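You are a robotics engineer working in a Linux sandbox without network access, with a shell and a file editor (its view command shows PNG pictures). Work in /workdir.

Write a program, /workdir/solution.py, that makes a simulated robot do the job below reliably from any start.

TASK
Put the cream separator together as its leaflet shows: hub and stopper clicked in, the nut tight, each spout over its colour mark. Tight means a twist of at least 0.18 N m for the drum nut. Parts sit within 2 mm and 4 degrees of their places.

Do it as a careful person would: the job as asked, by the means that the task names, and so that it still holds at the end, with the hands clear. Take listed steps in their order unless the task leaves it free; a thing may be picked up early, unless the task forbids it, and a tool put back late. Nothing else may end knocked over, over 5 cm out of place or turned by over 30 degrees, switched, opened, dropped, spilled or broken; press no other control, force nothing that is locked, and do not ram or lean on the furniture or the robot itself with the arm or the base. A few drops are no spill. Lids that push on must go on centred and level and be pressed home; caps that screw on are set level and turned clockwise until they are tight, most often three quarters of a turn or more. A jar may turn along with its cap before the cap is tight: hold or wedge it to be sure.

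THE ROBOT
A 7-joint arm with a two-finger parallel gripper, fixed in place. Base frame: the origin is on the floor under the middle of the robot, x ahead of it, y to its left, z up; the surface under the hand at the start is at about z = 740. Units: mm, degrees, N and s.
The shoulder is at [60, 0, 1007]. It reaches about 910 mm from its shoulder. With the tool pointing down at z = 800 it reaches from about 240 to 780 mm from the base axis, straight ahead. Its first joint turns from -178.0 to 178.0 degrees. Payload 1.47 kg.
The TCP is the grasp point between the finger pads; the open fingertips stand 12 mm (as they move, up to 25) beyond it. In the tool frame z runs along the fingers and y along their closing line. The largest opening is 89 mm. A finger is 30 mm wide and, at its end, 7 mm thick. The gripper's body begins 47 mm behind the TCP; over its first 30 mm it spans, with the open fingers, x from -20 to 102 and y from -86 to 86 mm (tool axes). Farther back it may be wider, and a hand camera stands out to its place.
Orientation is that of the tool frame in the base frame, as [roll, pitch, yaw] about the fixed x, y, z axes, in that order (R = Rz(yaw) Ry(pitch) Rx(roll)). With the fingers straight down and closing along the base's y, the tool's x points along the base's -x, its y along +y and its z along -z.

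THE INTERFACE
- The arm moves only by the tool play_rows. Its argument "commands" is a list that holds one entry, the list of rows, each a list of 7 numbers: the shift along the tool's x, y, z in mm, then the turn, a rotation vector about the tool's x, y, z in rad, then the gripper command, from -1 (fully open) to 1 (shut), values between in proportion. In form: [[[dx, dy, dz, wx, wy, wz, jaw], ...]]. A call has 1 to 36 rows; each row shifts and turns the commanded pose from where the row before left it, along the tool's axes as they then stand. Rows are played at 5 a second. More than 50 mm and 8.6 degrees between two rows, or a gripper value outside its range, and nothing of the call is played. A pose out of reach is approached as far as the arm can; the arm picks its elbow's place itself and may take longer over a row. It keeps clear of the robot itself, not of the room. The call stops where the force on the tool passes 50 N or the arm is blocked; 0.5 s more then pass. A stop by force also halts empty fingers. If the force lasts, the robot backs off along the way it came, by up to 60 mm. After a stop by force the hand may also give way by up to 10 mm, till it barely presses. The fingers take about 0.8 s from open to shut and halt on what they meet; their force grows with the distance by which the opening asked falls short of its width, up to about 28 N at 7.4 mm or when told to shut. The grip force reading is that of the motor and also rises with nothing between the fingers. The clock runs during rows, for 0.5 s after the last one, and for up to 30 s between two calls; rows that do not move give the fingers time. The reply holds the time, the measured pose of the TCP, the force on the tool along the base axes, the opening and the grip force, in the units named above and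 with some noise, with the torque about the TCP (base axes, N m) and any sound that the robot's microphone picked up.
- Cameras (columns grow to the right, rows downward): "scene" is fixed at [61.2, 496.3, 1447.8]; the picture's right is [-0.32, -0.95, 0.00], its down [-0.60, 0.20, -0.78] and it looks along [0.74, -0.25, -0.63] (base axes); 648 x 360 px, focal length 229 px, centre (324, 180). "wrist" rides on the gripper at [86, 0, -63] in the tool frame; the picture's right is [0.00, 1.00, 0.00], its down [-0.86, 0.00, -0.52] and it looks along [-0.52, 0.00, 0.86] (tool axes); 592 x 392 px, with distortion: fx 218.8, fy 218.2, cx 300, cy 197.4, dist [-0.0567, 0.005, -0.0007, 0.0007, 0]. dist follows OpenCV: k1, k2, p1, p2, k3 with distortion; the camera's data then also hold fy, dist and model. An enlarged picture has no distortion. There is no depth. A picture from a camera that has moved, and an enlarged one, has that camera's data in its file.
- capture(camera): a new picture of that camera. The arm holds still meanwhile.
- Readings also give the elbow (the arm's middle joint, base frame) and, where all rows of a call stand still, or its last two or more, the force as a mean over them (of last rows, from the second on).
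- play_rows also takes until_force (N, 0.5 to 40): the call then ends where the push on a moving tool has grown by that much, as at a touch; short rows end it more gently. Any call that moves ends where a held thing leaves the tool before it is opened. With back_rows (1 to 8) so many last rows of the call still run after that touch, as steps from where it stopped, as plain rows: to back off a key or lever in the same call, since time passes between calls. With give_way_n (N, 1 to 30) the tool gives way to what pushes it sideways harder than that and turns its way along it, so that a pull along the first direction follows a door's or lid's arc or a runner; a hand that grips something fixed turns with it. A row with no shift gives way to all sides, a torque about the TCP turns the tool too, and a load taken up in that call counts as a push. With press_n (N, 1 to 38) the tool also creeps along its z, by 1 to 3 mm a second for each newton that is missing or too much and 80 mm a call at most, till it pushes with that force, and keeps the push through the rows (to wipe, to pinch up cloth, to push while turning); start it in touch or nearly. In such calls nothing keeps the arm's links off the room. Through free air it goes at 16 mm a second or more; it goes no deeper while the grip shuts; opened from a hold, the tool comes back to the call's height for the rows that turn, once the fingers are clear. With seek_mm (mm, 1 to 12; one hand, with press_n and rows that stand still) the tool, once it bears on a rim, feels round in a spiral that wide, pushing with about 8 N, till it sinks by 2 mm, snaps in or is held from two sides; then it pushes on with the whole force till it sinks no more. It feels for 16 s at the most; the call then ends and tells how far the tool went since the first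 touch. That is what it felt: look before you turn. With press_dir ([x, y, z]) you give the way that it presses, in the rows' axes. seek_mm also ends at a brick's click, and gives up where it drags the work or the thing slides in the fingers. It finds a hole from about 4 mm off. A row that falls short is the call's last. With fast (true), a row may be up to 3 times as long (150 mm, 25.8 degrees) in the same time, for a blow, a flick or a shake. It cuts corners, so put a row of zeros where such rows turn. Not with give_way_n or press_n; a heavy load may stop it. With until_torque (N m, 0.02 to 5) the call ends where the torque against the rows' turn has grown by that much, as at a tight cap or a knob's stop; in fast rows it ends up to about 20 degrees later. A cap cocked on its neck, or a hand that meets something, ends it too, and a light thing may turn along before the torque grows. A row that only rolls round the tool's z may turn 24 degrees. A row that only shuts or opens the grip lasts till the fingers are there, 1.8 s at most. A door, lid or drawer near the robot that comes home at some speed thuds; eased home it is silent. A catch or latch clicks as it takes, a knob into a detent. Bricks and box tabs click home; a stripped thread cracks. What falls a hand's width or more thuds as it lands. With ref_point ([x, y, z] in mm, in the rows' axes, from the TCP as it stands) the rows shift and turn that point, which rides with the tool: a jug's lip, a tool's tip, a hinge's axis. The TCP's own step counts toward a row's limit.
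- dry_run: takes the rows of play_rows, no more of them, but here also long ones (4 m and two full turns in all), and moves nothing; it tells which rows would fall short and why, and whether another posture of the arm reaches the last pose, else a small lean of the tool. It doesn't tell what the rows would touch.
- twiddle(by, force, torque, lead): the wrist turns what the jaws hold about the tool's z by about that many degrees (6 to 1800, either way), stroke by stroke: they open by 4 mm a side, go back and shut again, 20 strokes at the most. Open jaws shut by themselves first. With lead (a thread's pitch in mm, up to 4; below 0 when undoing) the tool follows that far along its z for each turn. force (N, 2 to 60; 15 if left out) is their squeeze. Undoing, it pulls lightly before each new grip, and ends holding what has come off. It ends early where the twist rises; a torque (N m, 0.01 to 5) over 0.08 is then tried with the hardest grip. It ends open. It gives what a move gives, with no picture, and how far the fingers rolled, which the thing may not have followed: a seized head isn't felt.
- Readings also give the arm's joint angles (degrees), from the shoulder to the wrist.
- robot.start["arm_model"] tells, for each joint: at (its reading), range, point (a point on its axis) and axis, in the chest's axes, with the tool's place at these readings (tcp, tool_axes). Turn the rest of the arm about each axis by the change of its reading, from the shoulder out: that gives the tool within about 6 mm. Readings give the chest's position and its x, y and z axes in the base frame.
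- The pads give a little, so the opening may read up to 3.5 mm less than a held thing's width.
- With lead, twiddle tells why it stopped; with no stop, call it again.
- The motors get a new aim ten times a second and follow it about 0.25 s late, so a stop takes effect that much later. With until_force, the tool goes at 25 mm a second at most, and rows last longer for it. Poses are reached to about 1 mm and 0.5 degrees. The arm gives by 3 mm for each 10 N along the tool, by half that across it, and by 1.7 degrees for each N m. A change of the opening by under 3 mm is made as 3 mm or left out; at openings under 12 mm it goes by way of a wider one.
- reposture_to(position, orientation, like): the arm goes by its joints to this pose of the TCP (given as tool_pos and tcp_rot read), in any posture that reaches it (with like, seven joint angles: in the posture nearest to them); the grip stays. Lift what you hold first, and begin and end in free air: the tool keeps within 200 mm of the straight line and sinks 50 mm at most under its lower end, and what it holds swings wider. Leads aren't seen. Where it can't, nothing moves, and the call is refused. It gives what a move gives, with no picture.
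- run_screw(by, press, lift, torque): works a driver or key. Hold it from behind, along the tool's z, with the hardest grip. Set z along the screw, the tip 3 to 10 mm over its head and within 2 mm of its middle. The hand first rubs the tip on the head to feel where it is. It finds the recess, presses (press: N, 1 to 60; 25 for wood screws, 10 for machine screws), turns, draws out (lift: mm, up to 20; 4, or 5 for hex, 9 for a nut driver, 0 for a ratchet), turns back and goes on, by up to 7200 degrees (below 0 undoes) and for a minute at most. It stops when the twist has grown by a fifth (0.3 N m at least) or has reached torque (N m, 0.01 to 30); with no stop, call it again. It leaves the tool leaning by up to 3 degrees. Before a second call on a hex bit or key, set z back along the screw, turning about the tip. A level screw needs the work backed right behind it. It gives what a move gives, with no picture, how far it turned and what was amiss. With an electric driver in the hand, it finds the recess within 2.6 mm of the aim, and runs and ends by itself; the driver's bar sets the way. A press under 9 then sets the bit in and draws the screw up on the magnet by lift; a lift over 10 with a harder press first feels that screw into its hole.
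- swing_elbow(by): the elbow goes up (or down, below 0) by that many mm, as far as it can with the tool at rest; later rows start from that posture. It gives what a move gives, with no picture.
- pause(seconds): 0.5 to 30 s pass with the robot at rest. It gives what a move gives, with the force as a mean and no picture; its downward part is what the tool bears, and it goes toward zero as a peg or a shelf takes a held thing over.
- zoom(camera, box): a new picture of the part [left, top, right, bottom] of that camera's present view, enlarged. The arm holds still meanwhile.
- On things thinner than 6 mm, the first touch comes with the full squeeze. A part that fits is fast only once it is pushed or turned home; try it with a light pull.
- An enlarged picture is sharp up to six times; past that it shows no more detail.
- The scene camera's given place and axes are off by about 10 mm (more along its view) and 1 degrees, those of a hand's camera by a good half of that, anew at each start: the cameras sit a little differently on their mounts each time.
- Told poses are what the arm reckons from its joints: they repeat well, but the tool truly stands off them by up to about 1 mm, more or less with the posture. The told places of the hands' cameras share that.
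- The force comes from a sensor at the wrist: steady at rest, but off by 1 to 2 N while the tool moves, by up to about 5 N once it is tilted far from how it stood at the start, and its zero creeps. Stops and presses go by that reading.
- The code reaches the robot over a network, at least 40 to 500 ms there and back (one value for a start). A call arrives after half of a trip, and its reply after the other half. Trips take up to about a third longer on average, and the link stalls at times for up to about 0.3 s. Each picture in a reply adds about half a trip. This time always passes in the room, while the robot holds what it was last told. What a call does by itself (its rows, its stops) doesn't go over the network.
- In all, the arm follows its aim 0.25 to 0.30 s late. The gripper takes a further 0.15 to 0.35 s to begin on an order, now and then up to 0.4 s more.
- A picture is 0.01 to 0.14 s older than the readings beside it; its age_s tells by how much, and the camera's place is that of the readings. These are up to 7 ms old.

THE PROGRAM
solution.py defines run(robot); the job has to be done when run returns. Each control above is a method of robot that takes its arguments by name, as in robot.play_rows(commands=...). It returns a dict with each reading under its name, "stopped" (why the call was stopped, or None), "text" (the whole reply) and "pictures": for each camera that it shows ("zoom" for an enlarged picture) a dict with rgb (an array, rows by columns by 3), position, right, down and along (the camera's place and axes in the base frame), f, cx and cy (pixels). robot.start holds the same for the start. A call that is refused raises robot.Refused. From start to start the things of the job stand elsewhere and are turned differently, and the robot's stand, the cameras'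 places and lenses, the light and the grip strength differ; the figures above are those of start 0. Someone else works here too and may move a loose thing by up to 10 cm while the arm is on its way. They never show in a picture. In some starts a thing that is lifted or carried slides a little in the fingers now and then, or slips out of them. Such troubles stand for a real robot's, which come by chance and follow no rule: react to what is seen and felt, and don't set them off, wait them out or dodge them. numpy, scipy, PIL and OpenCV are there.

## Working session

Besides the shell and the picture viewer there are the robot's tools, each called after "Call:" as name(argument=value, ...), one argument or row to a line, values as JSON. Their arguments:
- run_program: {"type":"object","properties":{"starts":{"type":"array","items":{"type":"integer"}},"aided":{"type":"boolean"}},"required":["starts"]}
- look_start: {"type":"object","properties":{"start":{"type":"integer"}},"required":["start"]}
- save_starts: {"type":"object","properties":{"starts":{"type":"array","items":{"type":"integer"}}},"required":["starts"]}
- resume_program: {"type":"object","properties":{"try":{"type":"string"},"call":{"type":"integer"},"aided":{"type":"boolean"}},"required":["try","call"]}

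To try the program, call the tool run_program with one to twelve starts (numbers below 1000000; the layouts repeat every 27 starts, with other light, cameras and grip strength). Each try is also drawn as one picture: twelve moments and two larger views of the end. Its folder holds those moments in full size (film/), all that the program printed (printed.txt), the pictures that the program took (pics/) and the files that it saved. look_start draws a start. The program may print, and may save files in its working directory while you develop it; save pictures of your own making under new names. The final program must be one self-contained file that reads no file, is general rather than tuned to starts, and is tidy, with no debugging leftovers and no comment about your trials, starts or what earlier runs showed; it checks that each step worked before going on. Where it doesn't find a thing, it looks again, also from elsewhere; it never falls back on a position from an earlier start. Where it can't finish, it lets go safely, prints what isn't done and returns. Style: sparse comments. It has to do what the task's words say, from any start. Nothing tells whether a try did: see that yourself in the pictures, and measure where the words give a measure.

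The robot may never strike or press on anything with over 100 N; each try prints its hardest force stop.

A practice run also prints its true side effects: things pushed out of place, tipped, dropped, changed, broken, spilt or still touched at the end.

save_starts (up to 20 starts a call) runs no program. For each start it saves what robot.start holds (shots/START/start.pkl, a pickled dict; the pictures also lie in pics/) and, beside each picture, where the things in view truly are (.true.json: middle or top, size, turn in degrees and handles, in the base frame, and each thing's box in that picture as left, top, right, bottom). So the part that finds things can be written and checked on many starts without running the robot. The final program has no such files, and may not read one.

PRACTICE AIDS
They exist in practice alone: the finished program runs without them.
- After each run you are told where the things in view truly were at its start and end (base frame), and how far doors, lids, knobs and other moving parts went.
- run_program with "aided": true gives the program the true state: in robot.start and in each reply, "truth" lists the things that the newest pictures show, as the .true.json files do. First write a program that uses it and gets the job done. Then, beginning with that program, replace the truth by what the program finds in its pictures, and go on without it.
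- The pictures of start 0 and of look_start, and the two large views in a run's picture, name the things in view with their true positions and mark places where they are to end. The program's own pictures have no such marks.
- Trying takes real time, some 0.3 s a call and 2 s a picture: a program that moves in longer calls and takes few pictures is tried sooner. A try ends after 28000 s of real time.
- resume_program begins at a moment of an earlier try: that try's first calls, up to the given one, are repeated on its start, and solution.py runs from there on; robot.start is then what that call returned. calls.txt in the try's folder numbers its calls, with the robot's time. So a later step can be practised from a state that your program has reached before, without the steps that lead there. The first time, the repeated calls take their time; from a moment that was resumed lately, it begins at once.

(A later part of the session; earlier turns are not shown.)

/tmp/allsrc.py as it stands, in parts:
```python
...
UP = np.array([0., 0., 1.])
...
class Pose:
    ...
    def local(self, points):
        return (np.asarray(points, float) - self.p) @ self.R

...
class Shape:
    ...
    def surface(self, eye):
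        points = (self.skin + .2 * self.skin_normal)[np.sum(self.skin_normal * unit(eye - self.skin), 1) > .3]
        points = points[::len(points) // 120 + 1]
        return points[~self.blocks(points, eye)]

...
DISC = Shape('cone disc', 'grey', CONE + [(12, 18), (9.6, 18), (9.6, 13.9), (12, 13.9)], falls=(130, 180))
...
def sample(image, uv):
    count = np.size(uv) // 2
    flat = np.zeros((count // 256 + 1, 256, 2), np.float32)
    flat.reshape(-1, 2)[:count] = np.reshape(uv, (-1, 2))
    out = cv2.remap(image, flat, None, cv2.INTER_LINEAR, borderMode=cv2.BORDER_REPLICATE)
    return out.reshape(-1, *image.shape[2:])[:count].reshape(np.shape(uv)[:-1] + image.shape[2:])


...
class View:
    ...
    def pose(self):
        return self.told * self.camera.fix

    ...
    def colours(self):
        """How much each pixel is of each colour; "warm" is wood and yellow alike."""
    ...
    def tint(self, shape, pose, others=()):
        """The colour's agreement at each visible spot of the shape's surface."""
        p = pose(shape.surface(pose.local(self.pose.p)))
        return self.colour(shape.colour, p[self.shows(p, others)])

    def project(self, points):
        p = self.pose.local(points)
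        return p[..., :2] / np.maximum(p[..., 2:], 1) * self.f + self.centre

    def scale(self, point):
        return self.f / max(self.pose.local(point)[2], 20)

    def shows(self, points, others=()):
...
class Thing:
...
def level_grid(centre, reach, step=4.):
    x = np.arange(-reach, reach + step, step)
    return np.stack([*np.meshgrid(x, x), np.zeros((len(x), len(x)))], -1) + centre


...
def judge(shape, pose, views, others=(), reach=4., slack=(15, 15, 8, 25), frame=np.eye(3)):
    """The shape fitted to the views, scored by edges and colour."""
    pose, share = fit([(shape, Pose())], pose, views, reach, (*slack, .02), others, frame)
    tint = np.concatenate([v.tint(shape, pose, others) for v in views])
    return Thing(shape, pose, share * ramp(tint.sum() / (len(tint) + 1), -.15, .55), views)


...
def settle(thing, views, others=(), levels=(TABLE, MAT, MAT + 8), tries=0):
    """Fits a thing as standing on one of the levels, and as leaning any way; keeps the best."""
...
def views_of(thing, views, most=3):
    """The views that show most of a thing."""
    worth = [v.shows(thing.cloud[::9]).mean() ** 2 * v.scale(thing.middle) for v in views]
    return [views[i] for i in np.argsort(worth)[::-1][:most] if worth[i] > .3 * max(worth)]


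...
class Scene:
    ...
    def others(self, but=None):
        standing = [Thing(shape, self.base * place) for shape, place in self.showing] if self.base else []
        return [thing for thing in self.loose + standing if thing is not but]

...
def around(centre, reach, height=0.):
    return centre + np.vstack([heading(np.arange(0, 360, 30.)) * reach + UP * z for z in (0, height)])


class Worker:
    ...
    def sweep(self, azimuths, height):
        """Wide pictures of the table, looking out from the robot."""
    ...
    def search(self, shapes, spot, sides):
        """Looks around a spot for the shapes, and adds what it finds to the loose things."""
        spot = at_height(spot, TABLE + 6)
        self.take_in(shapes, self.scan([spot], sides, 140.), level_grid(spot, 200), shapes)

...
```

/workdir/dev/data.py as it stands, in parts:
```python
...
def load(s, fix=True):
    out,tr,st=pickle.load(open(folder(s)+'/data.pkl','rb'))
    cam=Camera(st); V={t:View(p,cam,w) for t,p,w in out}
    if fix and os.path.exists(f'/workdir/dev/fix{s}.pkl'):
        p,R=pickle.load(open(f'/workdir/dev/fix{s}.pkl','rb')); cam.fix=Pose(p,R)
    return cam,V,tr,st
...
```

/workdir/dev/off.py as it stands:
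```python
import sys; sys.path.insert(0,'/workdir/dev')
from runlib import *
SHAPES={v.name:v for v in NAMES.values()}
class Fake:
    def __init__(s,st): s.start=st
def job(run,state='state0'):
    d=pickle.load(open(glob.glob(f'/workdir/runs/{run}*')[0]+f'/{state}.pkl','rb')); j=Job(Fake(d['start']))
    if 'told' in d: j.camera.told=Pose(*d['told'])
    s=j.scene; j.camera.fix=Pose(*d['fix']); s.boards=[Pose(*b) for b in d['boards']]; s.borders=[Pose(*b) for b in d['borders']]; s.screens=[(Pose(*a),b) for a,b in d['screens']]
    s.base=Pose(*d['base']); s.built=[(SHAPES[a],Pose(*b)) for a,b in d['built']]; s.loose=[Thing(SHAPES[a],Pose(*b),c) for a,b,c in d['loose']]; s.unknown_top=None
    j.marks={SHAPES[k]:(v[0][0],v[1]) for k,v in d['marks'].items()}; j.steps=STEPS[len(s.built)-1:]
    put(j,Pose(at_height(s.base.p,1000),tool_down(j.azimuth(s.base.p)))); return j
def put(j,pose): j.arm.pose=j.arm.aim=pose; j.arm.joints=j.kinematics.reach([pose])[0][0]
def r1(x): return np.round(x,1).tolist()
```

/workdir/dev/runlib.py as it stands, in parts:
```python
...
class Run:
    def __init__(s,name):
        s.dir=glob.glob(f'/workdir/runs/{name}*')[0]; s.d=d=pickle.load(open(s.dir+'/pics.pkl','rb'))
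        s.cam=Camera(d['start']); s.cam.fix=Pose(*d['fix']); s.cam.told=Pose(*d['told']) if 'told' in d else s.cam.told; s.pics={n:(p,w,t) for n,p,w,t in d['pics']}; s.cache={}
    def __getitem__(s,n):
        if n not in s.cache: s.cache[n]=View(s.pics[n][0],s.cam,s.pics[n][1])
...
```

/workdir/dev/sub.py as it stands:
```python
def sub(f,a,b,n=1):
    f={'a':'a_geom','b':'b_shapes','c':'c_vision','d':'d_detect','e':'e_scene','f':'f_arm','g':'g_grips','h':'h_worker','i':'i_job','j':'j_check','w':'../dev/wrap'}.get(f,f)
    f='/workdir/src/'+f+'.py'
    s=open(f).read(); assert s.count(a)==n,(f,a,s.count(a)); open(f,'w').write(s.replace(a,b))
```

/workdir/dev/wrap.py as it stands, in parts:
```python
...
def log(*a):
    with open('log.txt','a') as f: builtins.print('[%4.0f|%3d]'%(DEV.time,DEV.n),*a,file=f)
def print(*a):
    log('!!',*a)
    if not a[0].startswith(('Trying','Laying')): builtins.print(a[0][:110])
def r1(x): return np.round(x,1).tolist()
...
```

```bash
cd /workdir && cat > /tmp/t.py <<'EOF'
from runlib import *
r=Run('068_start30'); ns=[n for n in sorted(r.pics) if 64<n<100]; print(ns)
ims=[]
for P in ([143,652,759],[194,540,759],[2,546,759]):
    P=np.array(P,float); th=Thing(DISC,Pose(P-UP*9))
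    vs=views_of(th,[r[n] for n in ns],3); row=[]
    print(P,[ '%.2f'%judge(DISC,th.pose,[v]).score for v in vs],'tint',['%.2f'%v.tint(DISC,th.pose).mean() for v in vs], 'all %.2f'%settle(th,vs).score)
    for v in (vs+vs)[:2]:
        u,w=v.project(P).astype(int); h=55
        pad=lambda im:cv2.copyMakeBorder(im,h,h,h,h,0)[w:w+2*h,u:u+2*h]
        a=pad(v.rgb.astype(np.uint8)[...,::-1].copy()); g=pad(np.dstack([v.colours['grey'],v.colours['green'],v.colours['warm']]))
        row+= [cv2.resize(x,(280,280),interpolation=cv2.INTER_CUBIC) for x in (np.clip(a*1.6,0,255).astype(np.uint8),g)]
        p=th.pose(DISC.surface(th.pose.local(v.pose.p))); c=sample(v.smooth,v.project(p)); m=sample(v.smooth,v.project(around(P-UP*9,36)))
        ab=lambda c:np.log((c[:,::2]+22)/(c[:,1:2]+22))
        print('   disc rgb',np.median(c,0).round(),'ab',np.median(ab(c),0).round(3),' mat',np.median(m,0).round(),np.median(ab(m),0).round(3))
    ims.append(np.hstack(row))
cv2.imwrite('/tmp/m.png',np.vstack(ims))
EOF
./py /tmp/t.py
```

```text
[66, 68, 70, 72, 74, 76, 78, 80, 82, 84, 86, 88, 90, 92, 94, 96, 98]
[143. 652. 759.] ['0.27', '0.29', '0.27'] tint ['0.15', '0.14', '0.25'] all 0.24
   disc rgb [103. 111.  98.] ab [-0.069 -0.093]  mat [ 83. 104.  87.] [-0.179 -0.141]
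   disc rgb [126. 130. 118.] ab [-0.04  -0.092]  mat [67. 86. 67.] [-0.196 -0.19 ]
[194. 540. 759.] ['0.26', '0.34', '0.33'] tint ['0.13', '0.26', '0.27'] all 0.24
   disc rgb [116. 121. 109.] ab [-0.059 -0.082]  mat [ 91. 110.  98.] [-0.155 -0.093]
   disc rgb [131. 136. 123.] ab [-0.027 -0.097]  mat [ 77. 100.  79.] [-0.205 -0.16 ]
[  2. 546. 759.] ['0.67'] tint ['0.51'] all 0.67
   disc rgb [140. 137. 114.] ab [-0.006 -0.132]  mat [ 97. 102.  73.] [ 0.162 -0.411]
   disc rgb [140. 137. 114.] ab [-0.006 -0.132]  mat [ 97. 102.  73.] [ 0.162 -0.411]
```

View /tmp/m.png

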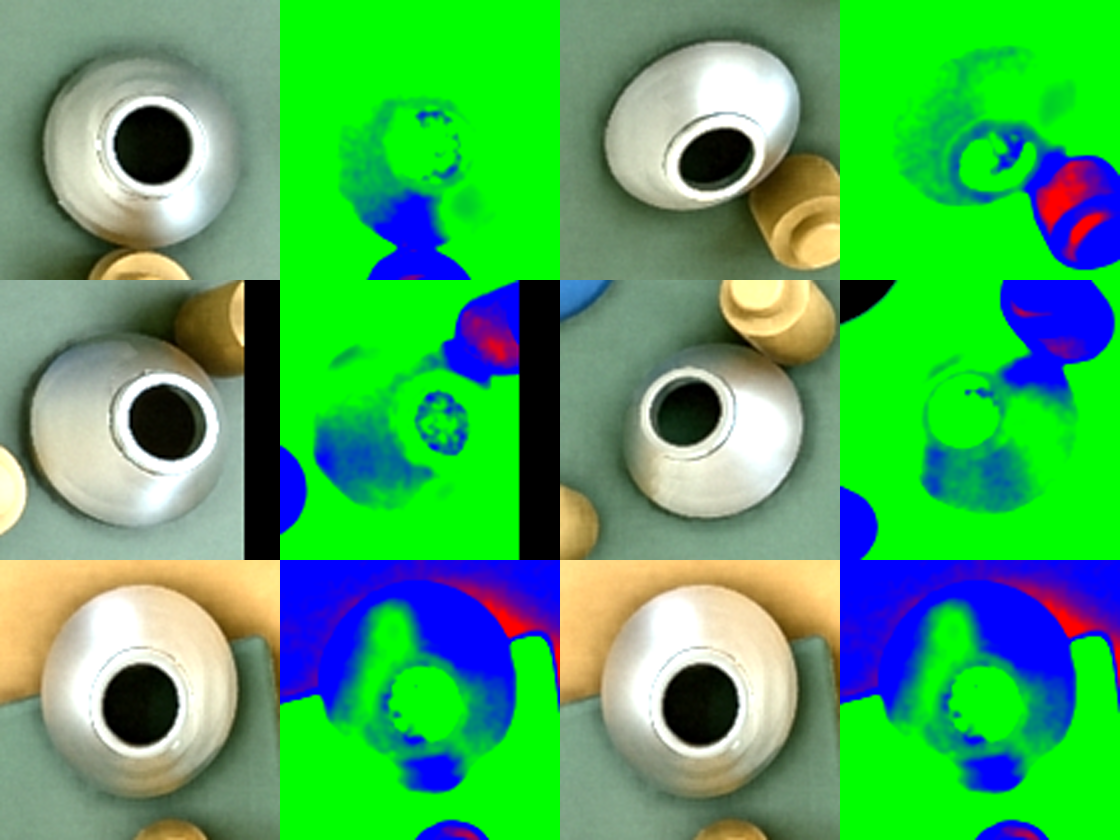

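```bash
cd /workdir && cat > /tmp/col.py <<'EOF'
from off import *
import os,re
rows={}
ab=lambda c:np.log((c[:,::2]+22)/(c[:,1:2]+22))
done=set()
for d in sorted(glob.glob('/workdir/runs/06*')+glob.glob('/workdir/runs/05*'),reverse=True):
    name=os.path.basename(d); s=int(name.split('start')[1])
    if s in done or not os.path.exists(d+'/state0.pkl') or not os.path.exists(d+'/pics.pkl'): continue
    try: r=Run(name); j=job(name)
    except Exception as e: print(name,e); continue
    log=open(d+'/log.txt').read(); m=re.search(r'\|\s*(\d+)\] survey',log); m0=re.search(r'\|\s*(\d+)\] register',log)
    if not m or not m0: continue
    ns=[n for n in sorted(r.pics) if int(m0.group(1))<n<=int(m.group(1))][:18]
    if len(ns)<10: continue
    done.add(s); vs=[r[n] for n in ns]; out={}
    things=j.scene.others()
    for t in things:
        for v in views_of(t,vs,3):
            p=t.pose(t.shape.surface(t.pose.local(v.pose.p))); p=p[v.shows(p,[o for o in things if o is not t])]
            if len(p): out.setdefault(t.shape.name,[]).append(sample(v.smooth,v.project(p)))
    for key,pts in (('mat',np.vstack([b(level_grid(np.zeros(3),140,20).reshape(-1,3)) for b in j.scene.boards])),('wood',np.vstack([b([(x,y,-10) for x in (-180,180) for y in range(-140,141,10)]) for b in j.scene.boards]))):
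        for v in vs[::2]:
            p=pts[v.shows(pts,things)]
            if len(p): out.setdefault(key,[]).append(sample(v.smooth,v.project(p)))
    out={k:np.vstack(v) for k,v in out.items()}; rows[s]=out
    print('%2d'%s,'L%3d'%np.median(out['mat'][:,1]),' '.join('%s %+.2f%+.2f'%(k[:4],*np.median(ab(out[k]),0)) for k in ('mat','wood','cone disc','skim milk spout','milk bowl','cream spout','separator housing','housing','drum nut','nut') if k in out),flush=True)
    del r
pickle.dump(rows,open('/tmp/cols.pkl','wb'))
EOF
timeout 560 ./py /tmp/col.py
```

```text
42 L 61 mat -0.04-0.38 wood +0.36-0.77 cone +0.11-0.18 skim +0.13-0.20 milk +0.18-0.32 crea +0.33-1.22 hous +0.97-0.60 nut +0.31-1.16
41 L 59 mat -0.05-0.36 wood +0.36-0.86 cone +0.10-0.16 skim +0.15-0.27 milk +0.15-0.28 crea +0.32-1.18 hous +0.95-0.56 nut +0.32-1.12
39 L 80 mat -0.11-0.26 wood +0.30-0.64 cone +0.05-0.16 skim +0.06-0.14 milk +0.06-0.15 crea +0.25-1.22 hous +0.85-0.66 nut +0.31-1.15
36 L 78 mat -0.10-0.20 wood +0.32-0.62 cone +0.05-0.11 skim +0.08-0.12 milk +0.09-0.15 crea +0.27-1.17 hous +0.91-0.52 nut +0.27-0.96
31 L 96 mat -0.12-0.20 wood +0.28-0.52 cone +0.05-0.13 skim +0.05-0.11 milk +0.06-0.12 crea +0.26-1.23 hous +0.94-0.71 nut +0.27-1.06
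30 L 73 mat -0.17-0.22 wood +0.24-0.66 cone -0.01-0.10 skim -0.00-0.12 milk +0.03-0.17 crea +0.20-1.22 hous +0.81-0.64 nut +0.21-1.08
29 L 73 mat -0.06-0.25 wood +0.35-0.78 cone +0.08-0.13 skim +0.14-0.23 milk +0.15-0.26 crea +0.31-1.20 hous +0.94-0.60 nut +0.34-1.17
28 L 69 mat -0.01-0.45 wood +0.40-0.90 cone +0.13-0.20 skim +0.18-0.31 milk +0.19-0.34 crea +0.36-1.18 hous +0.89-0.69 nut +0.35-1.15
45 L 61 mat -0.08-0.42 wood +0.36-0.93 cone +0.08-0.20 skim +0.15-0.36 milk +0.15-0.33 crea +0.31-1.20 hous +0.83-0.61 nut +0.32-1.17
44 L 62 mat -0.09-0.41 wood +0.34-0.93 cone +0.07-0.18 skim +0.12-0.29 milk +0.13-0.31 crea +0.31-1.26 hous +0.87-0.63 nut +0.30-1.29
40 L 88 mat -0.07-0.24 wood +0.33-0.59 cone +0.08-0.15 skim +0.09-0.14 milk +0.10-0.14 crea +0.29-1.29 hous +0.88-0.44 nut +0.31-1.15
38 L 98 mat -0.09-0.24 wood +0.31-0.59 cone +0.08-0.17 skim +0.08-0.14 milk +0.08-0.14 crea +0.28-1.27 hous +0.94-0.78 nut +0.29-1.07
35 L 80 mat -0.10-0.24 wood +0.30-0.59 cone +0.07-0.15 skim +0.07-0.14 milk +0.08-0.15 crea +0.27-1.20 hous +0.88-0.59 nut +0.29-1.18
34 L 85 mat -0.15-0.22 wood +0.27-0.60 cone +0.02-0.13 skim +0.03-0.13 milk +0.04-0.14 crea +0.23-1.26 hous +0.87-0.63 nut +0.26-1.01
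33 L 87 mat -0.14-0.18 wood +0.28-0.58 cone +0.01-0.08 skim +0.05-0.13 milk +0.06-0.17 crea +0.26-1.15 hous +0.87-0.60 nut +0.25-1.06
27 L 72 mat -0.10-0.34 wood +0.32-0.80 cone +0.05-0.16 skim +0.09-0.24 milk +0.11-0.26 crea +0.28-1.24 hous +0.87-0.62 nut +0.28-1.27
50 L 66 mat -0.08-0.30 wood +0.36-0.77 cone +0.09-0.16 skim +0.11-0.17 milk +0.13-0.22 crea +0.30-1.19 hous +0.90-0.53 nut +0.35-1.14
49 L 80 mat -0.20-0.17 wood +0.25-0.58 cone -0.01-0.09 skim +0.00-0.08 milk +0.01-0.09 crea +0.20-1.18 hous +0.83-0.62 nut +0.21-1.03
43 L 97 mat -0.13-0.18 wood +0.27-0.49 cone +0.03-0.13 skim +0.04-0.09 milk +0.05-0.11 crea +0.24-1.23 hous +0.89-0.68 nut +0.33-1.26
37 L 49 mat -0.11-0.43 wood +0.33-0.88 cone +0.07-0.19 skim +0.12-0.33 milk +0.13-0.31 crea +0.28-1.18 hous +0.81-0.59 nut +0.29-1.24
32 L 72 mat -0.05-0.37 wood +0.36-0.77 cone +0.09-0.14 skim +0.15-0.24 milk +0.14-0.24 crea +0.32-1.24 hous +0.93-0.59 nut +0.33-1.34
26 L 81 mat -0.10-0.34 wood +0.30-0.75 cone +0.03-0.14 skim +0.07-0.19 milk +0.10-0.27 crea +0.28-1.26 hous +0.89-0.59 nut +0.27-1.19
17 L 67 mat -0.05-0.33 wood +0.37-0.85 cone +0.10-0.17 skim +0.13-0.20 milk +0.15-0.26 crea +0.31-1.24 hous +0.93-0.58 nut +0.31-1.18
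25 L 75 mat -0.07-0.39 wood +0.33-0.80 cone +0.07-0.20 skim +0.11-0.25 milk +0.14-0.33 crea +0.30-1.34 hous +0.88-0.68 nut +0.28-1.17
24 L 58 mat -0.08-0.40 wood +0.35-0.95 cone +0.07-0.19 skim +0.13-0.31 milk +0.14-0.36 crea +0.30-1.21 hous +0.88-0.57 nut +0.29-1.07
22 L 69 mat -0.12-0.17 wood +0.32-0.65 cone +0.05-0.08 skim +0.07-0.12 milk +0.10-0.16 crea +0.28-1.13 hous +0.87-0.48 nut +0.27-1.03
21 L 96 mat -0.07-0.28 wood +0.32-0.62 cone +0.08-0.20 skim +0.10-0.20 milk +0.10-0.21 crea +0.28-1.13 hous +0.95-0.78 nut +0.31-1.22
19 L 79 mat -0.01-0.27 wood +0.39-0.61 cone +0.15-0.20 skim +0.16-0.17 milk +0.16-0.18 crea +0.35-1.22 hous +0.95-0.57 nut +0.37-1.19
16 L 81 mat -0.13-0.27 wood +0.29-0.61 cone +0.02-0.14 skim +0.06-0.17 milk +0.07-0.20 crea +0.26-1.25 hous +0.85-0.45 nut +0.28-1.19
 8 L 57 mat -0.03-0.49 wood +0.37-0.93 cone +0.11-0.19 skim +0.15-0.31 milk +0.16-0.33 crea +0.32-1.19 hous +0.90-0.55 nut +0.34-1.37
 7 L 87 mat -0.05-0.37 wood +0.35-0.78 cone +0.09-0.18 skim +0.13-0.25 milk +0.14-0.27 crea +0.32-1.30 hous +0.97-0.73 nut +0.33-1.13
 6 L 58 mat -0.07-0.44 wood +0.36-0.88 cone +0.09-0.22 skim +0.13-0.27 milk +0.16-0.37 crea +0.33-1.22 hous +0.91-0.56 nut +0.32-1.21
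 5 L 68 mat -0.04-0.39 wood +0.37-0.82 cone +0.09-0.15 skim +0.15-0.24 milk +0.16-0.29 crea +0.33-1.24 hous +0.88-0.54 nut +0.32-1.24
15 L 81 mat -0.15-0.24 wood +0.27-0.62 cone +0.03-0.15 skim +0.03-0.12 milk +0.04-0.14 crea +0.23-1.28 hous +0.89-0.68 nut +0.24-1.08
11 L 69 mat -0.09-0.44 wood +0.31-0.90 cone +0.06-0.19 skim +0.10-0.29 milk +0.10-0.32 crea +0.27-1.21 hous +0.93-0.70 nut +0.30-1.19
10 L 58 mat -0.07-0.40 wood +0.35-0.89 cone +0.08-0.14 skim +0.14-0.24 milk +0.14-0.27 crea +0.31-1.21 hous +0.90-0.61 nut +0.32-1.38
23 L 44 mat -0.08-0.53 wood +0.32-0.95 cone +0.06-0.20 skim +0.12-0.32 milk +0.12-0.33 crea +0.27-1.10 hous +0.84-0.56 nut +0.33-1.23
18 L 77 mat -0.07-0.40 wood +0.32-0.85 cone +0.06-0.18 skim +0.12-0.28 milk +0.11-0.29 crea +0.30-1.25 hous +0.85-0.73 nut +0.31-1.29
14 L 98 mat -0.10-0.23 wood +0.30-0.57 cone +0.07-0.16 skim +0.06-0.13 milk +0.07-0.13 crea +0.26-1.29 hous +0.94-0.75 nut +0.28-1.09
13 L 87 mat -0.06-0.28 wood +0.35-0.68 cone +0.10-0.18 skim +0.11-0.16 milk +0.11-0.16 crea +0.29-1.34 hous +0.88-0.52 nut +0.32-1.12
```

```bash
cd /workdir && cat > /tmp/col2.py <<'EOF'
from off import *
import os,re
rows=pickle.load(open('/tmp/cols.pkl','rb'))
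ab=lambda c:np.log((c[...,::2]+22)/(c[...,1:2]+22))
done=set(); casts={}
for d in sorted(glob.glob('/workdir/runs/06*')+glob.glob('/workdir/runs/05*'),reverse=True):
    name=os.path.basename(d); s=int(name.split('start')[1])
    if s in done or s not in rows or not os.path.exists(d+'/state0.pkl') or not os.path.exists(d+'/pics.pkl'): continue
    if 'register' not in open(d+'/log.txt').read(): continue
    r=Run(name); done.add(s); vs=[r[n] for n in sorted(r.pics)[:3]]
    a,b=np.vstack([ab(v.smooth[::4,::4]).reshape(-1,2) for v in vs]).T
    wood=(b<-.35)&(b>-1.1)&(a>.12)&(a<.55); cast=np.median((a+.1*b)[wood])-.26; casts[s]=cast
    f=lambda k,q:np.percentile(ab(rows[s][k])@[-1,-.1]+cast,q)
    w=lambda k,q:np.percentile(ab(rows[s][k])@[1,-.25]-cast,q)
    print('%2d share %.2f cast %+.3f'%(s,wood.mean(),cast),'mat',f('mat',[25,50]).round(2),'disc',f('cone disc',[50,75,90]).round(2),'warm: wood',w('wood',[25,50]).round(2),'skim',w('skim milk spout',[50,75,90]).round(2),'bowl',w('milk bowl',[50,75,90]).round(2))
pickle.dump(casts,open('/tmp/casts.pkl','wb'))
EOF
timeout 560 ./py /tmp/col2.py
```

```text
42 share 0.50 cast +0.005 mat [0.03 0.09] disc [-0.09 -0.05  0.01] warm: wood [0.52 0.56] skim [0.18 0.21 0.26] bowl [0.25 0.28 0.31]
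41 share 0.46 cast +0.001 mat [0.05 0.08] disc [-0.08 -0.06 -0.02] warm: wood [0.54 0.58] skim [0.22 0.28 0.32] bowl [0.22 0.25 0.27]
39 share 0.42 cast -0.044 mat [0.08 0.09] disc [-0.08 -0.05 -0.  ] warm: wood [0.45 0.5 ] skim [0.14 0.17 0.2 ] bowl [0.14 0.16 0.17]
36 share 0.44 cast -0.019 mat [0.07 0.1 ] disc [-0.06 -0.03  0.01] warm: wood [0.43 0.5 ] skim [0.13 0.15 0.18] bowl [0.15 0.16 0.19]
31 share 0.33 cast -0.034 mat [0.08 0.1 ] disc [-0.08 -0.05 -0.01] warm: wood [0.41 0.45] skim [0.11 0.14 0.17] bowl [0.12 0.14 0.15]
30 share 0.36 cast -0.101 mat [0.07 0.1 ] disc [-0.08 -0.05 -0.02] warm: wood [0.45 0.5 ] skim [0.13 0.15 0.2 ] bowl [0.17 0.19 0.21]
29 share 0.41 cast +0.001 mat [0.03 0.08] disc [-0.07 -0.04 -0.01] warm: wood [0.44 0.55] skim [0.2  0.25 0.29] bowl [0.21 0.23 0.25]
28 share 0.47 cast +0.024 mat [0.05 0.08] disc [-0.08 -0.05 -0.  ] warm: wood [0.52 0.61] skim [0.24 0.31 0.36] bowl [0.26 0.28 0.3 ]
45 share 0.53 cast -0.014 mat [0.08 0.11] disc [-0.08 -0.05  0.01] warm: wood [0.51 0.61] skim [0.25 0.31 0.35] bowl [0.24 0.27 0.29]
44 share 0.50 cast -0.026 mat [0.06 0.09] disc [-0.08 -0.06 -0.01] warm: wood [0.53 0.6 ] skim [0.22 0.29 0.33] bowl [0.23 0.27 0.3 ]
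40 share 0.42 cast -0.004 mat [0.06 0.09] disc [-0.08 -0.05 -0.01] warm: wood [0.43 0.48] skim [0.13 0.16 0.19] bowl [0.14 0.15 0.17]
38 share 0.41 cast -0.016 mat [0.09 0.1 ] disc [-0.08 -0.05 -0.01] warm: wood [0.45 0.47] skim [0.13 0.16 0.19] bowl [0.14 0.16 0.17]
35 share 0.43 cast -0.026 mat [0.08 0.1 ] disc [-0.09 -0.06 -0.02] warm: wood [0.45 0.48] skim [0.14 0.16 0.19] bowl [0.14 0.16 0.18]
34 share 0.37 cast -0.066 mat [0.09 0.1 ] disc [-0.08 -0.05 -0.01] warm: wood [0.44 0.48] skim [0.13 0.16 0.2 ] bowl [0.14 0.15 0.16]
33 share 0.32 cast -0.046 mat [0.09 0.11] disc [-0.05 -0.03  0.02] warm: wood [0.38 0.46] skim [0.13 0.14 0.17] bowl [0.15 0.16 0.17]
27 share 0.49 cast -0.041 mat [0.05 0.09] disc [-0.08 -0.05 -0.01] warm: wood [0.48 0.56] skim [0.19 0.23 0.25] bowl [0.21 0.23 0.25]
50 share 0.53 cast +0.000 mat [0.05 0.11] disc [-0.08 -0.04  0.  ] warm: wood [0.48 0.55] skim [0.16 0.19 0.24] bowl [0.19 0.21 0.24]
49 share 0.31 cast -0.081 mat [0.12 0.13] disc [-0.06 -0.04  0.02] warm: wood [0.42 0.47] skim [0.1  0.12 0.14] bowl [0.11 0.13 0.14]
43 share 0.28 cast -0.041 mat [0.09 0.11] disc [-0.07 -0.04  0.02] warm: wood [0.41 0.43] skim [0.11 0.12 0.15] bowl [0.12 0.13 0.14]
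37 share 0.53 cast -0.032 mat [0.05 0.11] disc [-0.09 -0.06 -0.02] warm: wood [0.55 0.58] skim [0.24 0.3  0.33] bowl [0.24 0.27 0.29]
32 share 0.48 cast -0.001 mat [0.06 0.08] disc [-0.08 -0.05 -0.  ] warm: wood [0.48 0.55] skim [0.21 0.27 0.3 ] bowl [0.2  0.24 0.25]
26 share 0.33 cast -0.046 mat [0.06 0.08] disc [-0.07 -0.04  0.01] warm: wood [0.44 0.54] skim [0.17 0.19 0.22] bowl [0.21 0.25 0.26]
17 share 0.52 cast +0.008 mat [0.05 0.09] disc [-0.08 -0.05 -0.01] warm: wood [0.5  0.57] skim [0.17 0.21 0.26] bowl [0.21 0.23 0.26]
25 share 0.47 cast -0.034 mat [0.05 0.08] disc [-0.09 -0.06 -0.02] warm: wood [0.5  0.56] skim [0.21 0.24 0.27] bowl [0.25 0.29 0.3 ]
24 share 0.56 cast -0.029 mat [0.05 0.09] disc [-0.08 -0.06 -0.  ] warm: wood [0.54 0.62] skim [0.24 0.3  0.34] bowl [0.27 0.3  0.31]
22 share 0.29 cast -0.021 mat [0.1  0.12] disc [-0.06 -0.04  0.01] warm: wood [0.41 0.5 ] skim [0.13 0.14 0.18] bowl [0.16 0.17 0.19]
21 share 0.52 cast -0.017 mat [0.07 0.09] disc [-0.08 -0.06 -0.01] warm: wood [0.46 0.49] skim [0.16 0.2  0.25] bowl [0.17 0.19 0.21]
19 share 0.34 cast +0.059 mat [0.08 0.1 ] disc [-0.07 -0.05 -0.  ] warm: wood [0.46 0.48] skim [0.14 0.16 0.19] bowl [0.15 0.17 0.18]
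16 share 0.35 cast -0.053 mat [0.08 0.1 ] disc [-0.07 -0.04  0.01] warm: wood [0.45 0.49] skim [0.15 0.17 0.2 ] bowl [0.17 0.18 0.19]
 8 share 0.46 cast -0.008 mat [0.05 0.07] disc [-0.09 -0.07 -0.03] warm: wood [0.57 0.61] skim [0.24 0.32 0.35] bowl [0.25 0.28 0.3 ]
 7 share 0.45 cast -0.005 mat [0.06 0.08] disc [-0.08 -0.05 -0.01] warm: wood [0.46 0.55] skim [0.2  0.22 0.27] bowl [0.21 0.22 0.23]
 6 share 0.60 cast -0.014 mat [0.06 0.09] disc [-0.08 -0.05 -0.  ] warm: wood [0.53 0.59] skim [0.21 0.25 0.32] bowl [0.27 0.3  0.32]
 5 share 0.45 cast +0.003 mat [0.05 0.08] disc [-0.07 -0.04  0.01] warm: wood [0.47 0.57] skim [0.21 0.27 0.3 ] bowl [0.22 0.26 0.29]
15 share 0.40 cast -0.061 mat [0.1  0.12] disc [-0.08 -0.06 -0.01] warm: wood [0.46 0.48] skim [0.12 0.15 0.18] bowl [0.14 0.15 0.17]
11 share 0.42 cast -0.051 mat [0.06 0.09] disc [-0.09 -0.06 -0.02] warm: wood [0.56 0.59] skim [0.22 0.3  0.34] bowl [0.23 0.27 0.28]
10 share 0.52 cast -0.009 mat [0.07 0.1 ] disc [-0.08 -0.06 -0.01] warm: wood [0.55 0.58] skim [0.21 0.29 0.32] bowl [0.21 0.25 0.28]
23 share 0.56 cast -0.054 mat [0.02 0.08] disc [-0.1  -0.06 -0.02] warm: wood [0.58 0.61] skim [0.25 0.33 0.36] bowl [0.26 0.29 0.31]
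18 share 0.40 cast -0.038 mat [0.04 0.07] disc [-0.08 -0.06 -0.02] warm: wood [0.53 0.57] skim [0.22 0.28 0.31] bowl [0.22 0.25 0.26]
14 share 0.44 cast -0.029 mat [0.08 0.1 ] disc [-0.08 -0.06 -0.02] warm: wood [0.44 0.47] skim [0.13 0.15 0.17] bowl [0.13 0.15 0.17]
13 share 0.48 cast +0.007 mat [0.08 0.1 ] disc [-0.08 -0.05  0.  ] warm: wood [0.45 0.51] skim [0.14 0.17 0.2 ] bowl [0.14 0.16 0.19]
```

```bash
cd /workdir && cat > /tmp/e.py <<'EOF'
from sub import sub
sub('c','''class Camera:
    """The wrist camera's place on the tool: as told, and the correction found for it."""
''','''def chroma(rgb):
    """Red and blue against green, on a log scale."""
    return np.moveaxis(np.log((rgb[..., ::2] + 22) / (rgb[..., 1:2] + 22)), -1, 0)


class Camera:
    """The wrist camera: its place on the tool as told, the correction found for that, and its colour cast."""
''')
sub('c','''        self.fix = Pose()

''','''        self.fix, self.cast = Pose(), 0.

''')
sub('c','''    def register(self, shots):''','''    def balance(self, views):
        """Takes the colour cast from the table's wood."""
        a, b = chroma(np.vstack([view.smooth[::4, ::4] for view in views]))
        wood = (b < -.35) & (b > -1.1) & (a > .12) & (a < .55)
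        if wood.mean() > .05:
            self.cast = np.median((a + .1 * b)[wood]) - .25

    def register(self, shots):''')
sub('c','''        a, b = np.moveaxis(np.log((self.smooth[..., ::2] + 22) / (self.smooth[..., 1:2] + 22)), -1, 0)
''','''        a, b = chroma(self.smooth)
        a = a - self.camera.cast
''')
sub('h','''            views += self.sweep([middle - spread, middle, middle + spread], height)
''','''            views += self.sweep([middle - spread, middle, middle + spread], height)
            if not views:
                continue
            self.camera.balance(views)
''')
sub('w',"log('register',r1(j.camera.told.p)","log('register','cast %.3f'%j.camera.cast,r1(j.camera.told.p)")
sub('w',"pickle.dump(dict(told=P(j.camera.told),","pickle.dump(dict(cast=j.camera.cast,told=P(j.camera.told),")
sub('w',"    if 'told' in d: j.camera.told=Pose(*d['told']); j.arm.offset=Pose(*d['offset'])\n","    if 'told' in d: j.camera.told=Pose(*d['told']); j.arm.offset=Pose(*d['offset'])\n    j.camera.cast=d.get('cast',globals().get('CAST',0.))\n")
EOF
./py /tmp/e.py; cat dev/tools.py | head -20; cat py; python3 - <<'EOF'
s=open('/workdir/dev/runlib.py').read()
s=s.replace("for n,p,w,t in d['pics']}; s.cache={}","for n,p,w,t in d['pics']}; s.cache={}\n        if len(s.pics)>3: s.cam.balance([s[n] for n in sorted(s.pics)[:3]])")
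open('/workdir/dev/runlib.py','w').write(s)
EOF
dev/lg 068_start30 | grep -n "again\|survey\|search\|!!\|MOUNTED" | cut -c1-170 | head -90
```

```text
import sys, pickle, glob, time
import numpy as np, cv2
def load_src():
    g={}
    code=''.join(open(f).read() for f in sorted(glob.glob('/workdir/src/*.py')))
    open('/tmp/allsrc.py','w').write(code)
    exec(compile(code,'/tmp/allsrc.py','exec'),g); return g
G=load_src(); globals().update({k:v for k,v in G.items() if not k.startswith('__')})
def start(s): return pickle.load(open(f'/workdir/shots/{s}/start.pkl','rb'))
def overlay(view, items, k=2, crop=None):
    im=cv2.resize(np.clip(view.rgb,0,255).astype(np.uint8)[...,::-1],None,fx=k,fy=k,interpolation=cv2.INTER_CUBIC)
    al=[]
    for sh,po in items:
        p,uv,n,w=view.outline(sh,po)
        al.append(uv)
        for (u,v),ww in zip(uv,w):
            cv2.circle(im,(int(((u+.5)*k-.5)*16),int(((v+.5)*k-.5)*16)),14,(255,0,255) if ww>.55 else (255,255,0),-1,cv2.LINE_AA,4)
    if crop and len(np.vstack(al)):
        uv=np.vstack(al)*k; c=(uv.min(0)+uv.max(0))/2; h=max((uv.max(0)-uv.min(0)).max()*.6,10)
        M=np.array([[crop/2/h,0,crop/2-c[0]*crop/2/h],[0,crop/2/h,crop/2-c[1]*crop/2/h]])
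#!/bin/bash
PYTHONPATH=/workdir/dev:$PYTHONPATH python3 "$@"
4:[102] again True cone disc [25.2,626.6,757.4] 0.47 ->0.68 err [-0.8,-0.4,0.4] tilt 19.7/20
5:[105] again False cone disc [943.1,250.4,761.6] 0.29 ->0.14 err [658.1,-207.6,-5.4] tilt 23.4/0
6:[105] survey; boards [([203.3,557.9],-46.5),([602.3,151.1],-43.6)] screens [[1.5,253.3],[-0.2,292.0],[314.8,-8.3]]
21:[144] again False cone disc [893.4,279.6,759.6] 0.66 ->0.27 err [608.4,-178.4,-7.4] tilt 123.9/0
22:[146] again True cone disc [707.7,478.2,743.1] 0.56 ->0.35 err [422.7,20.2,-23.9] tilt 121.1/0
23:[148] again True cone disc [1.7,545.4,759.0] 0.55 ->0.79 err [-0.3,-0.6,0.0] tilt 0.0/0
24:[150] again True cone disc [284.6,457.2,767.0] 0.54 ->0.61 err [-0.4,-0.8,-0.0] tilt 0.0/0
25:[153] again False cone disc [803.1,361.1,762.9] 0.50 ->0.08 err [518.1,-96.9,-4.1] tilt 132.0/0
26:[155] again True cone disc [25.3,626.3,757.5] 0.40 ->0.65 err [-0.7,-0.7,0.5] tilt 19.9/20
27:[157] again False cone disc [728.4,448.8,753.5] 0.38 ->0.16 err [443.4,-9.2,-13.5] tilt 124.4/0
28:[159] again False cone disc [59.6,830.3,754.6] 0.36 ->0.12 err [-83.4,178.3,-4.4] tilt 121.2/0
29:[159] survey; boards [([203.2,557.7],-46.4),([602.3,151.3],-43.7)] screens [[1.6,253.5],[-0.2,291.9],[314.9,-8.3]]
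45:[197] again True hub [395.6,574.9,764.4] 0.65 ->0.44 err [-0.4,-1.1,0.4] tilt 115.3/115
46:[199] again False cone disc [749.8,391.5,752.5] 0.59 ->0.05 err [464.8,-66.5,-14.5] tilt 134.8/0
47:[201] again True cone disc [1.6,545.3,759.0] 0.55 ->0.81 err [-0.4,-0.7,0.0] tilt 0.0/0
48:[203] again False cone disc [700.3,464.6,761.9] 0.54 ->0.10 err [415.3,6.6,-5.1] tilt 133.3/0
49:[205] again False cone disc [731.3,412.2,751.2] 0.53 ->0.04 err [446.3,-45.8,-15.8] tilt 128.0/0
50:[207] again True cone disc [284.4,457.0,767.0] 0.52 ->0.53 err [-0.6,-1.0,0.0] tilt 0.0/0
51:[209] again False cone disc [955.4,71.9,763.4] 0.51 ->0.25 err [670.4,-386.1,-3.6] tilt 129.2/0
52:[212] again True cone disc [25.2,626.4,757.2] 0.49 ->0.76 err [-0.8,-0.6,0.2] tilt 19.9/20
53:[214] again False cone disc [-59.5,711.6,746.7] 0.47 ->0.11 err [-85.5,84.6,-10.3] tilt 129.0/20
54:[217] again False cone disc [839.4,332.0,744.2] 0.45 ->0.14 err [554.4,-126.0,-22.8] tilt 116.0/0
55:[219] again False cone disc [796.4,391.8,744.7] 0.42 ->0.23 err [511.4,-66.2,-22.3] tilt 134.8/0
56:[219] survey; boards [([203.2,557.6],-46.4),([602.1,151.3],-43.6)] screens [[1.5,253.6],[0.3,292.0],[315.0,-8.6]]
99:[300] == MOUNTED hub 84 call 300
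112:[331] == MOUNTED gasket 92 call 331
114:[369] again True cone disc [1.6,545.3,759.0] 0.61 ->0.78 err [-0.4,-0.7,0.0] tilt 0.0/0
115:[371] again True cone disc [284.4,457.0,767.0] 0.57 ->0.60 err [-0.6,-1.0,-0.0] tilt 0.0/0
116:[374] again False cone disc [816.3,365.1,748.2] 0.55 ->0.16 err [531.3,-92.9,-18.8] tilt 131.9/0
117:[376] again False cone disc [704.6,478.0,748.8] 0.47 ->0.29 err [419.6,20.0,-18.2] tilt 125.6/0
118:[378] again True cone disc [907.8,274.5,759.7] 0.47 ->0.41 err [622.8,-183.5,-7.3] tilt 117.3/0
119:[381] again True cone disc [25.1,626.5,756.9] 0.38 ->0.68 err [-0.9,-0.5,-0.1] tilt 19.8/20
120:[384] again False cone disc [887.1,280.3,759.9] 0.36 ->0.27 err [602.1,-177.7,-7.1] tilt 116.3/0
121:[386] again False cone disc [323.7,809.3,768.0] 0.36 ->0.19 err [180.7,157.3,9.0] tilt 129.0/0
122:[386] survey; boards [([203.1,557.5],-46.5),([602.3,151.3],-43.7)] screens [[1.3,253.7],[-0.4,291.9],[314.9,-8.1]]
145:[411] == MOUNTED cone disc 94 call 411
146:[418] again False cone disc [301.4,134.3,763.0] 0.38 ->0.07 err [-58.6,-204.7,-81.0] tilt 125.4/0
147:[418] search ['cone disc'] [('cone disc',[1.6,545.3,759.0],'0.61','err [-0.4,-0.7,0.0] tilt 0.0/0'),('cone disc',[907.8,274.5,759.7],'0.47',
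148:[424] again False cone disc [354.2,157.3,751.0] 0.56 ->0.07 err [-5.8,-181.7,-93.0] tilt 132.0/0
149:[426] again False cone disc [386.6,122.4,748.3] 0.45 ->0.11 err [26.6,-216.6,-95.7] tilt 131.9/0
150:[428] again False cone disc [167.4,456.9,760.2] 0.36 ->0.10 err [-26.6,-83.1,1.2] tilt 137.5/0
151:[428] search ['cone disc'] [('cone disc',[1.6,545.3,759.0],'0.61','err [-0.4,-0.7,0.0] tilt 0.0/0'),('cone disc',[907.8,274.5,759.7],'0.47',
153:[432] search_tower cone disc []
155:[470] again False cone disc [915.4,272.7,740.5] 0.62 ->0.28 err [555.4,-66.3,-103.5] tilt 119.2/0
156:[472] again True cone disc [1.6,545.3,759.0] 0.61 ->0.82 err [-0.4,-0.7,0.0] tilt 0.0/0
157:[474] again False cone disc [796.5,363.2,767.6] 0.61 ->0.08 err [436.5,24.2,-76.4] tilt 131.8/0
158:[476] again False cone disc [704.8,478.4,749.4] 0.45 ->0.28 err [344.8,139.4,-94.6] tilt 125.9/0
159:[478] again False cone disc [893.3,279.4,760.1] 0.65 ->0.28 err [533.3,-59.6,-83.9] tilt 123.8/0
160:[481] again True cone disc [25.1,626.3,756.9] 0.43 ->0.69 err [-0.9,-0.7,-0.1] tilt 19.7/20
161:[483] again False cone disc [61.9,830.1,766.3] 0.39 ->0.12 err [-81.1,178.1,7.3] tilt 122.2/0
162:[485] again True cone disc [342.8,798.4,756.0] 0.42 ->0.45 err [199.8,146.4,-3.0] tilt 112.0/0
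163:[487] again False cone disc [735.9,439.4,755.9] 0.41 ->0.24 err [375.9,100.4,-88.1] tilt 122.7/0
164:[487] survey; boards [([203.2,557.7],-46.4),([602.0,151.3],-43.6)] screens [[1.9,253.5],[0.2,292.1],[315.1,-8.4]]
186:[516] == MOUNTED cone disc 99 call 516
187:[523] again False cone disc [314.8,153.8,771.1] 0.34 ->0.21 err [-45.2,-185.2,-72.9] tilt 146.2/0
188:[526] again False cone disc [389.8,155.0,742.2] 0.30 ->0.04 err [29.8,-184.0,-101.8] tilt 129.4/0
189:[528] again False cone disc [389.6,154.7,742.0] 0.30 ->0.04 err [29.6,-184.3,-102.0] tilt 129.4/0
190:[528] search ['cone disc'] [('cone disc',[25.1,626.3,756.9],'0.43','err [0.1,-1.7,-0.1] tilt 19.7/20'),('cone disc',[342.8,798.4,756.0],'0.4
191:[534] again False cone disc [357.8,154.4,751.4] 0.58 ->0.07 err [-2.2,-184.6,-92.6] tilt 131.8/0
192:[536] again False cone disc [341.3,170.8,751.5] 0.56 ->0.08 err [-18.7,-168.2,-92.5] tilt 131.7/0
193:[538] again False cone disc [387.0,120.8,747.8] 0.55 ->0.10 err [27.0,-218.2,-96.2] tilt 131.6/0
194:[538] search ['cone disc'] [('cone disc',[25.1,626.3,756.9],'0.43','err [0.1,-1.7,-0.1] tilt 19.7/20'),('cone disc',[342.8,798.4,756.0],'0.4
196:[542] search_tower cone disc []
198:[580] again False cone disc [817.2,364.7,747.4] 0.53 ->0.18 err [457.2,25.7,-96.6] tilt 131.9/0
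199:[582] again True cone disc [916.8,265.0,761.1] 0.49 ->0.34 err [556.8,-74.0,-82.9] tilt 116.9/0
200:[584] again False cone disc [704.7,478.3,748.1] 0.47 ->0.29 err [344.7,139.3,-95.9] tilt 125.5/0
201:[586] again False cone disc [713.8,457.1,762.3] 0.41 ->0.21 err [353.8,118.1,-81.7] tilt 113.6/0
202:[588] again True cone disc [25.1,626.6,757.1] 0.41 ->0.70 err [0.1,-1.4,0.1] tilt 19.6/20
203:[590] again False cone disc [742.8,444.9,744.3] 0.42 ->0.23 err [382.8,105.9,-99.7] tilt 131.0/0
204:[590] survey; boards [([203.1,557.8],-46.4),([602.2,151.2],-43.6)] screens [[2.1,253.5],[-0.1,292.0],[314.9,-8.3]]
218:[590] !! Trying again: there is no way to take the cone disc.
219:[596] again False cone disc [884.1,277.1,780.7] 0.43 ->0.30 err [524.1,-61.9,-63.3] tilt 110.4/0
220:[598] again False cone disc [753.5,425.3,755.9] 0.42 ->0.11 err [393.5,86.3,-88.1] tilt 110.1/0
221:[600] again False cone disc [814.6,351.7,760.4] 0.30 ->0.21 err [454.6,12.7,-83.6] tilt 106.3/0
222:[602] again True cone disc [799.3,380.2,745.2] 0.27 ->0.56 err [439.3,41.2,-98.8] tilt 94.7/0
223:[602] search ['cone disc','cone disc'] [('cone disc',[25.1,626.6,757.1],'0.41','err [0.1,-1.4,0.1] tilt 19.6/20'),('cone disc',[799.3,380.2,
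224:[608] again True cone disc [892.3,285.9,741.3] 0.40 ->0.54 err [532.3,-53.1,-102.7] tilt 103.0/0
225:[608] search ['cone disc'] [('cone disc',[25.1,626.6,757.1],'0.41','err [0.1,-1.4,0.1] tilt 19.6/20'),('cone disc',[799.3,380.2,745.2],'0.27
235:[632] == MOUNTED cone disc 104 call 632
238:[632] !! Trying again: there is no way to take the cone disc.
239:[639] again False cone disc [602.7,546.8,753.4] 0.53 ->0.13 err [242.7,207.8,-90.6] tilt 138.1/0
240:[641] again False cone disc [731.6,446.8,746.7] 0.34 ->0.30 err [371.6,107.8,-97.3] tilt 95.9/0
241:[643] again False cone disc [908.3,275.8,759.9] 0.32 ->0.53 err [548.3,-63.2,-84.1] tilt 97.0/0
242:[643] search ['cone disc'] [('cone disc',[892.3,285.9,741.3],'0.40','err [532.3,-53.1,-102.7] tilt 103.0/0')]
243:[647] search ['cone disc'] [('cone disc',[892.3,285.9,741.3],'0.40','err [532.3,-53.1,-102.7] tilt 103.0/0')]
245:[651] search_tower cone disc []
247:[689] again False cone disc [801.8,360.5,764.3] 0.61 ->0.12 err [441.8,21.5,-79.7] tilt 132.1/0
248:[691] again False cone disc [700.0,478.2,754.9] 0.47 ->0.23 err [340.0,139.2,-89.1] tilt 125.6/0
249:[693] again True cone disc [907.9,274.2,760.6] 0.44 ->0.41 err [547.9,-64.8,-83.4] tilt 117.4/0
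250:[695] again False cone disc [736.1,439.1,755.9] 0.41 ->0.22 err [376.1,100.1,-88.1] tilt 123.6/0
```

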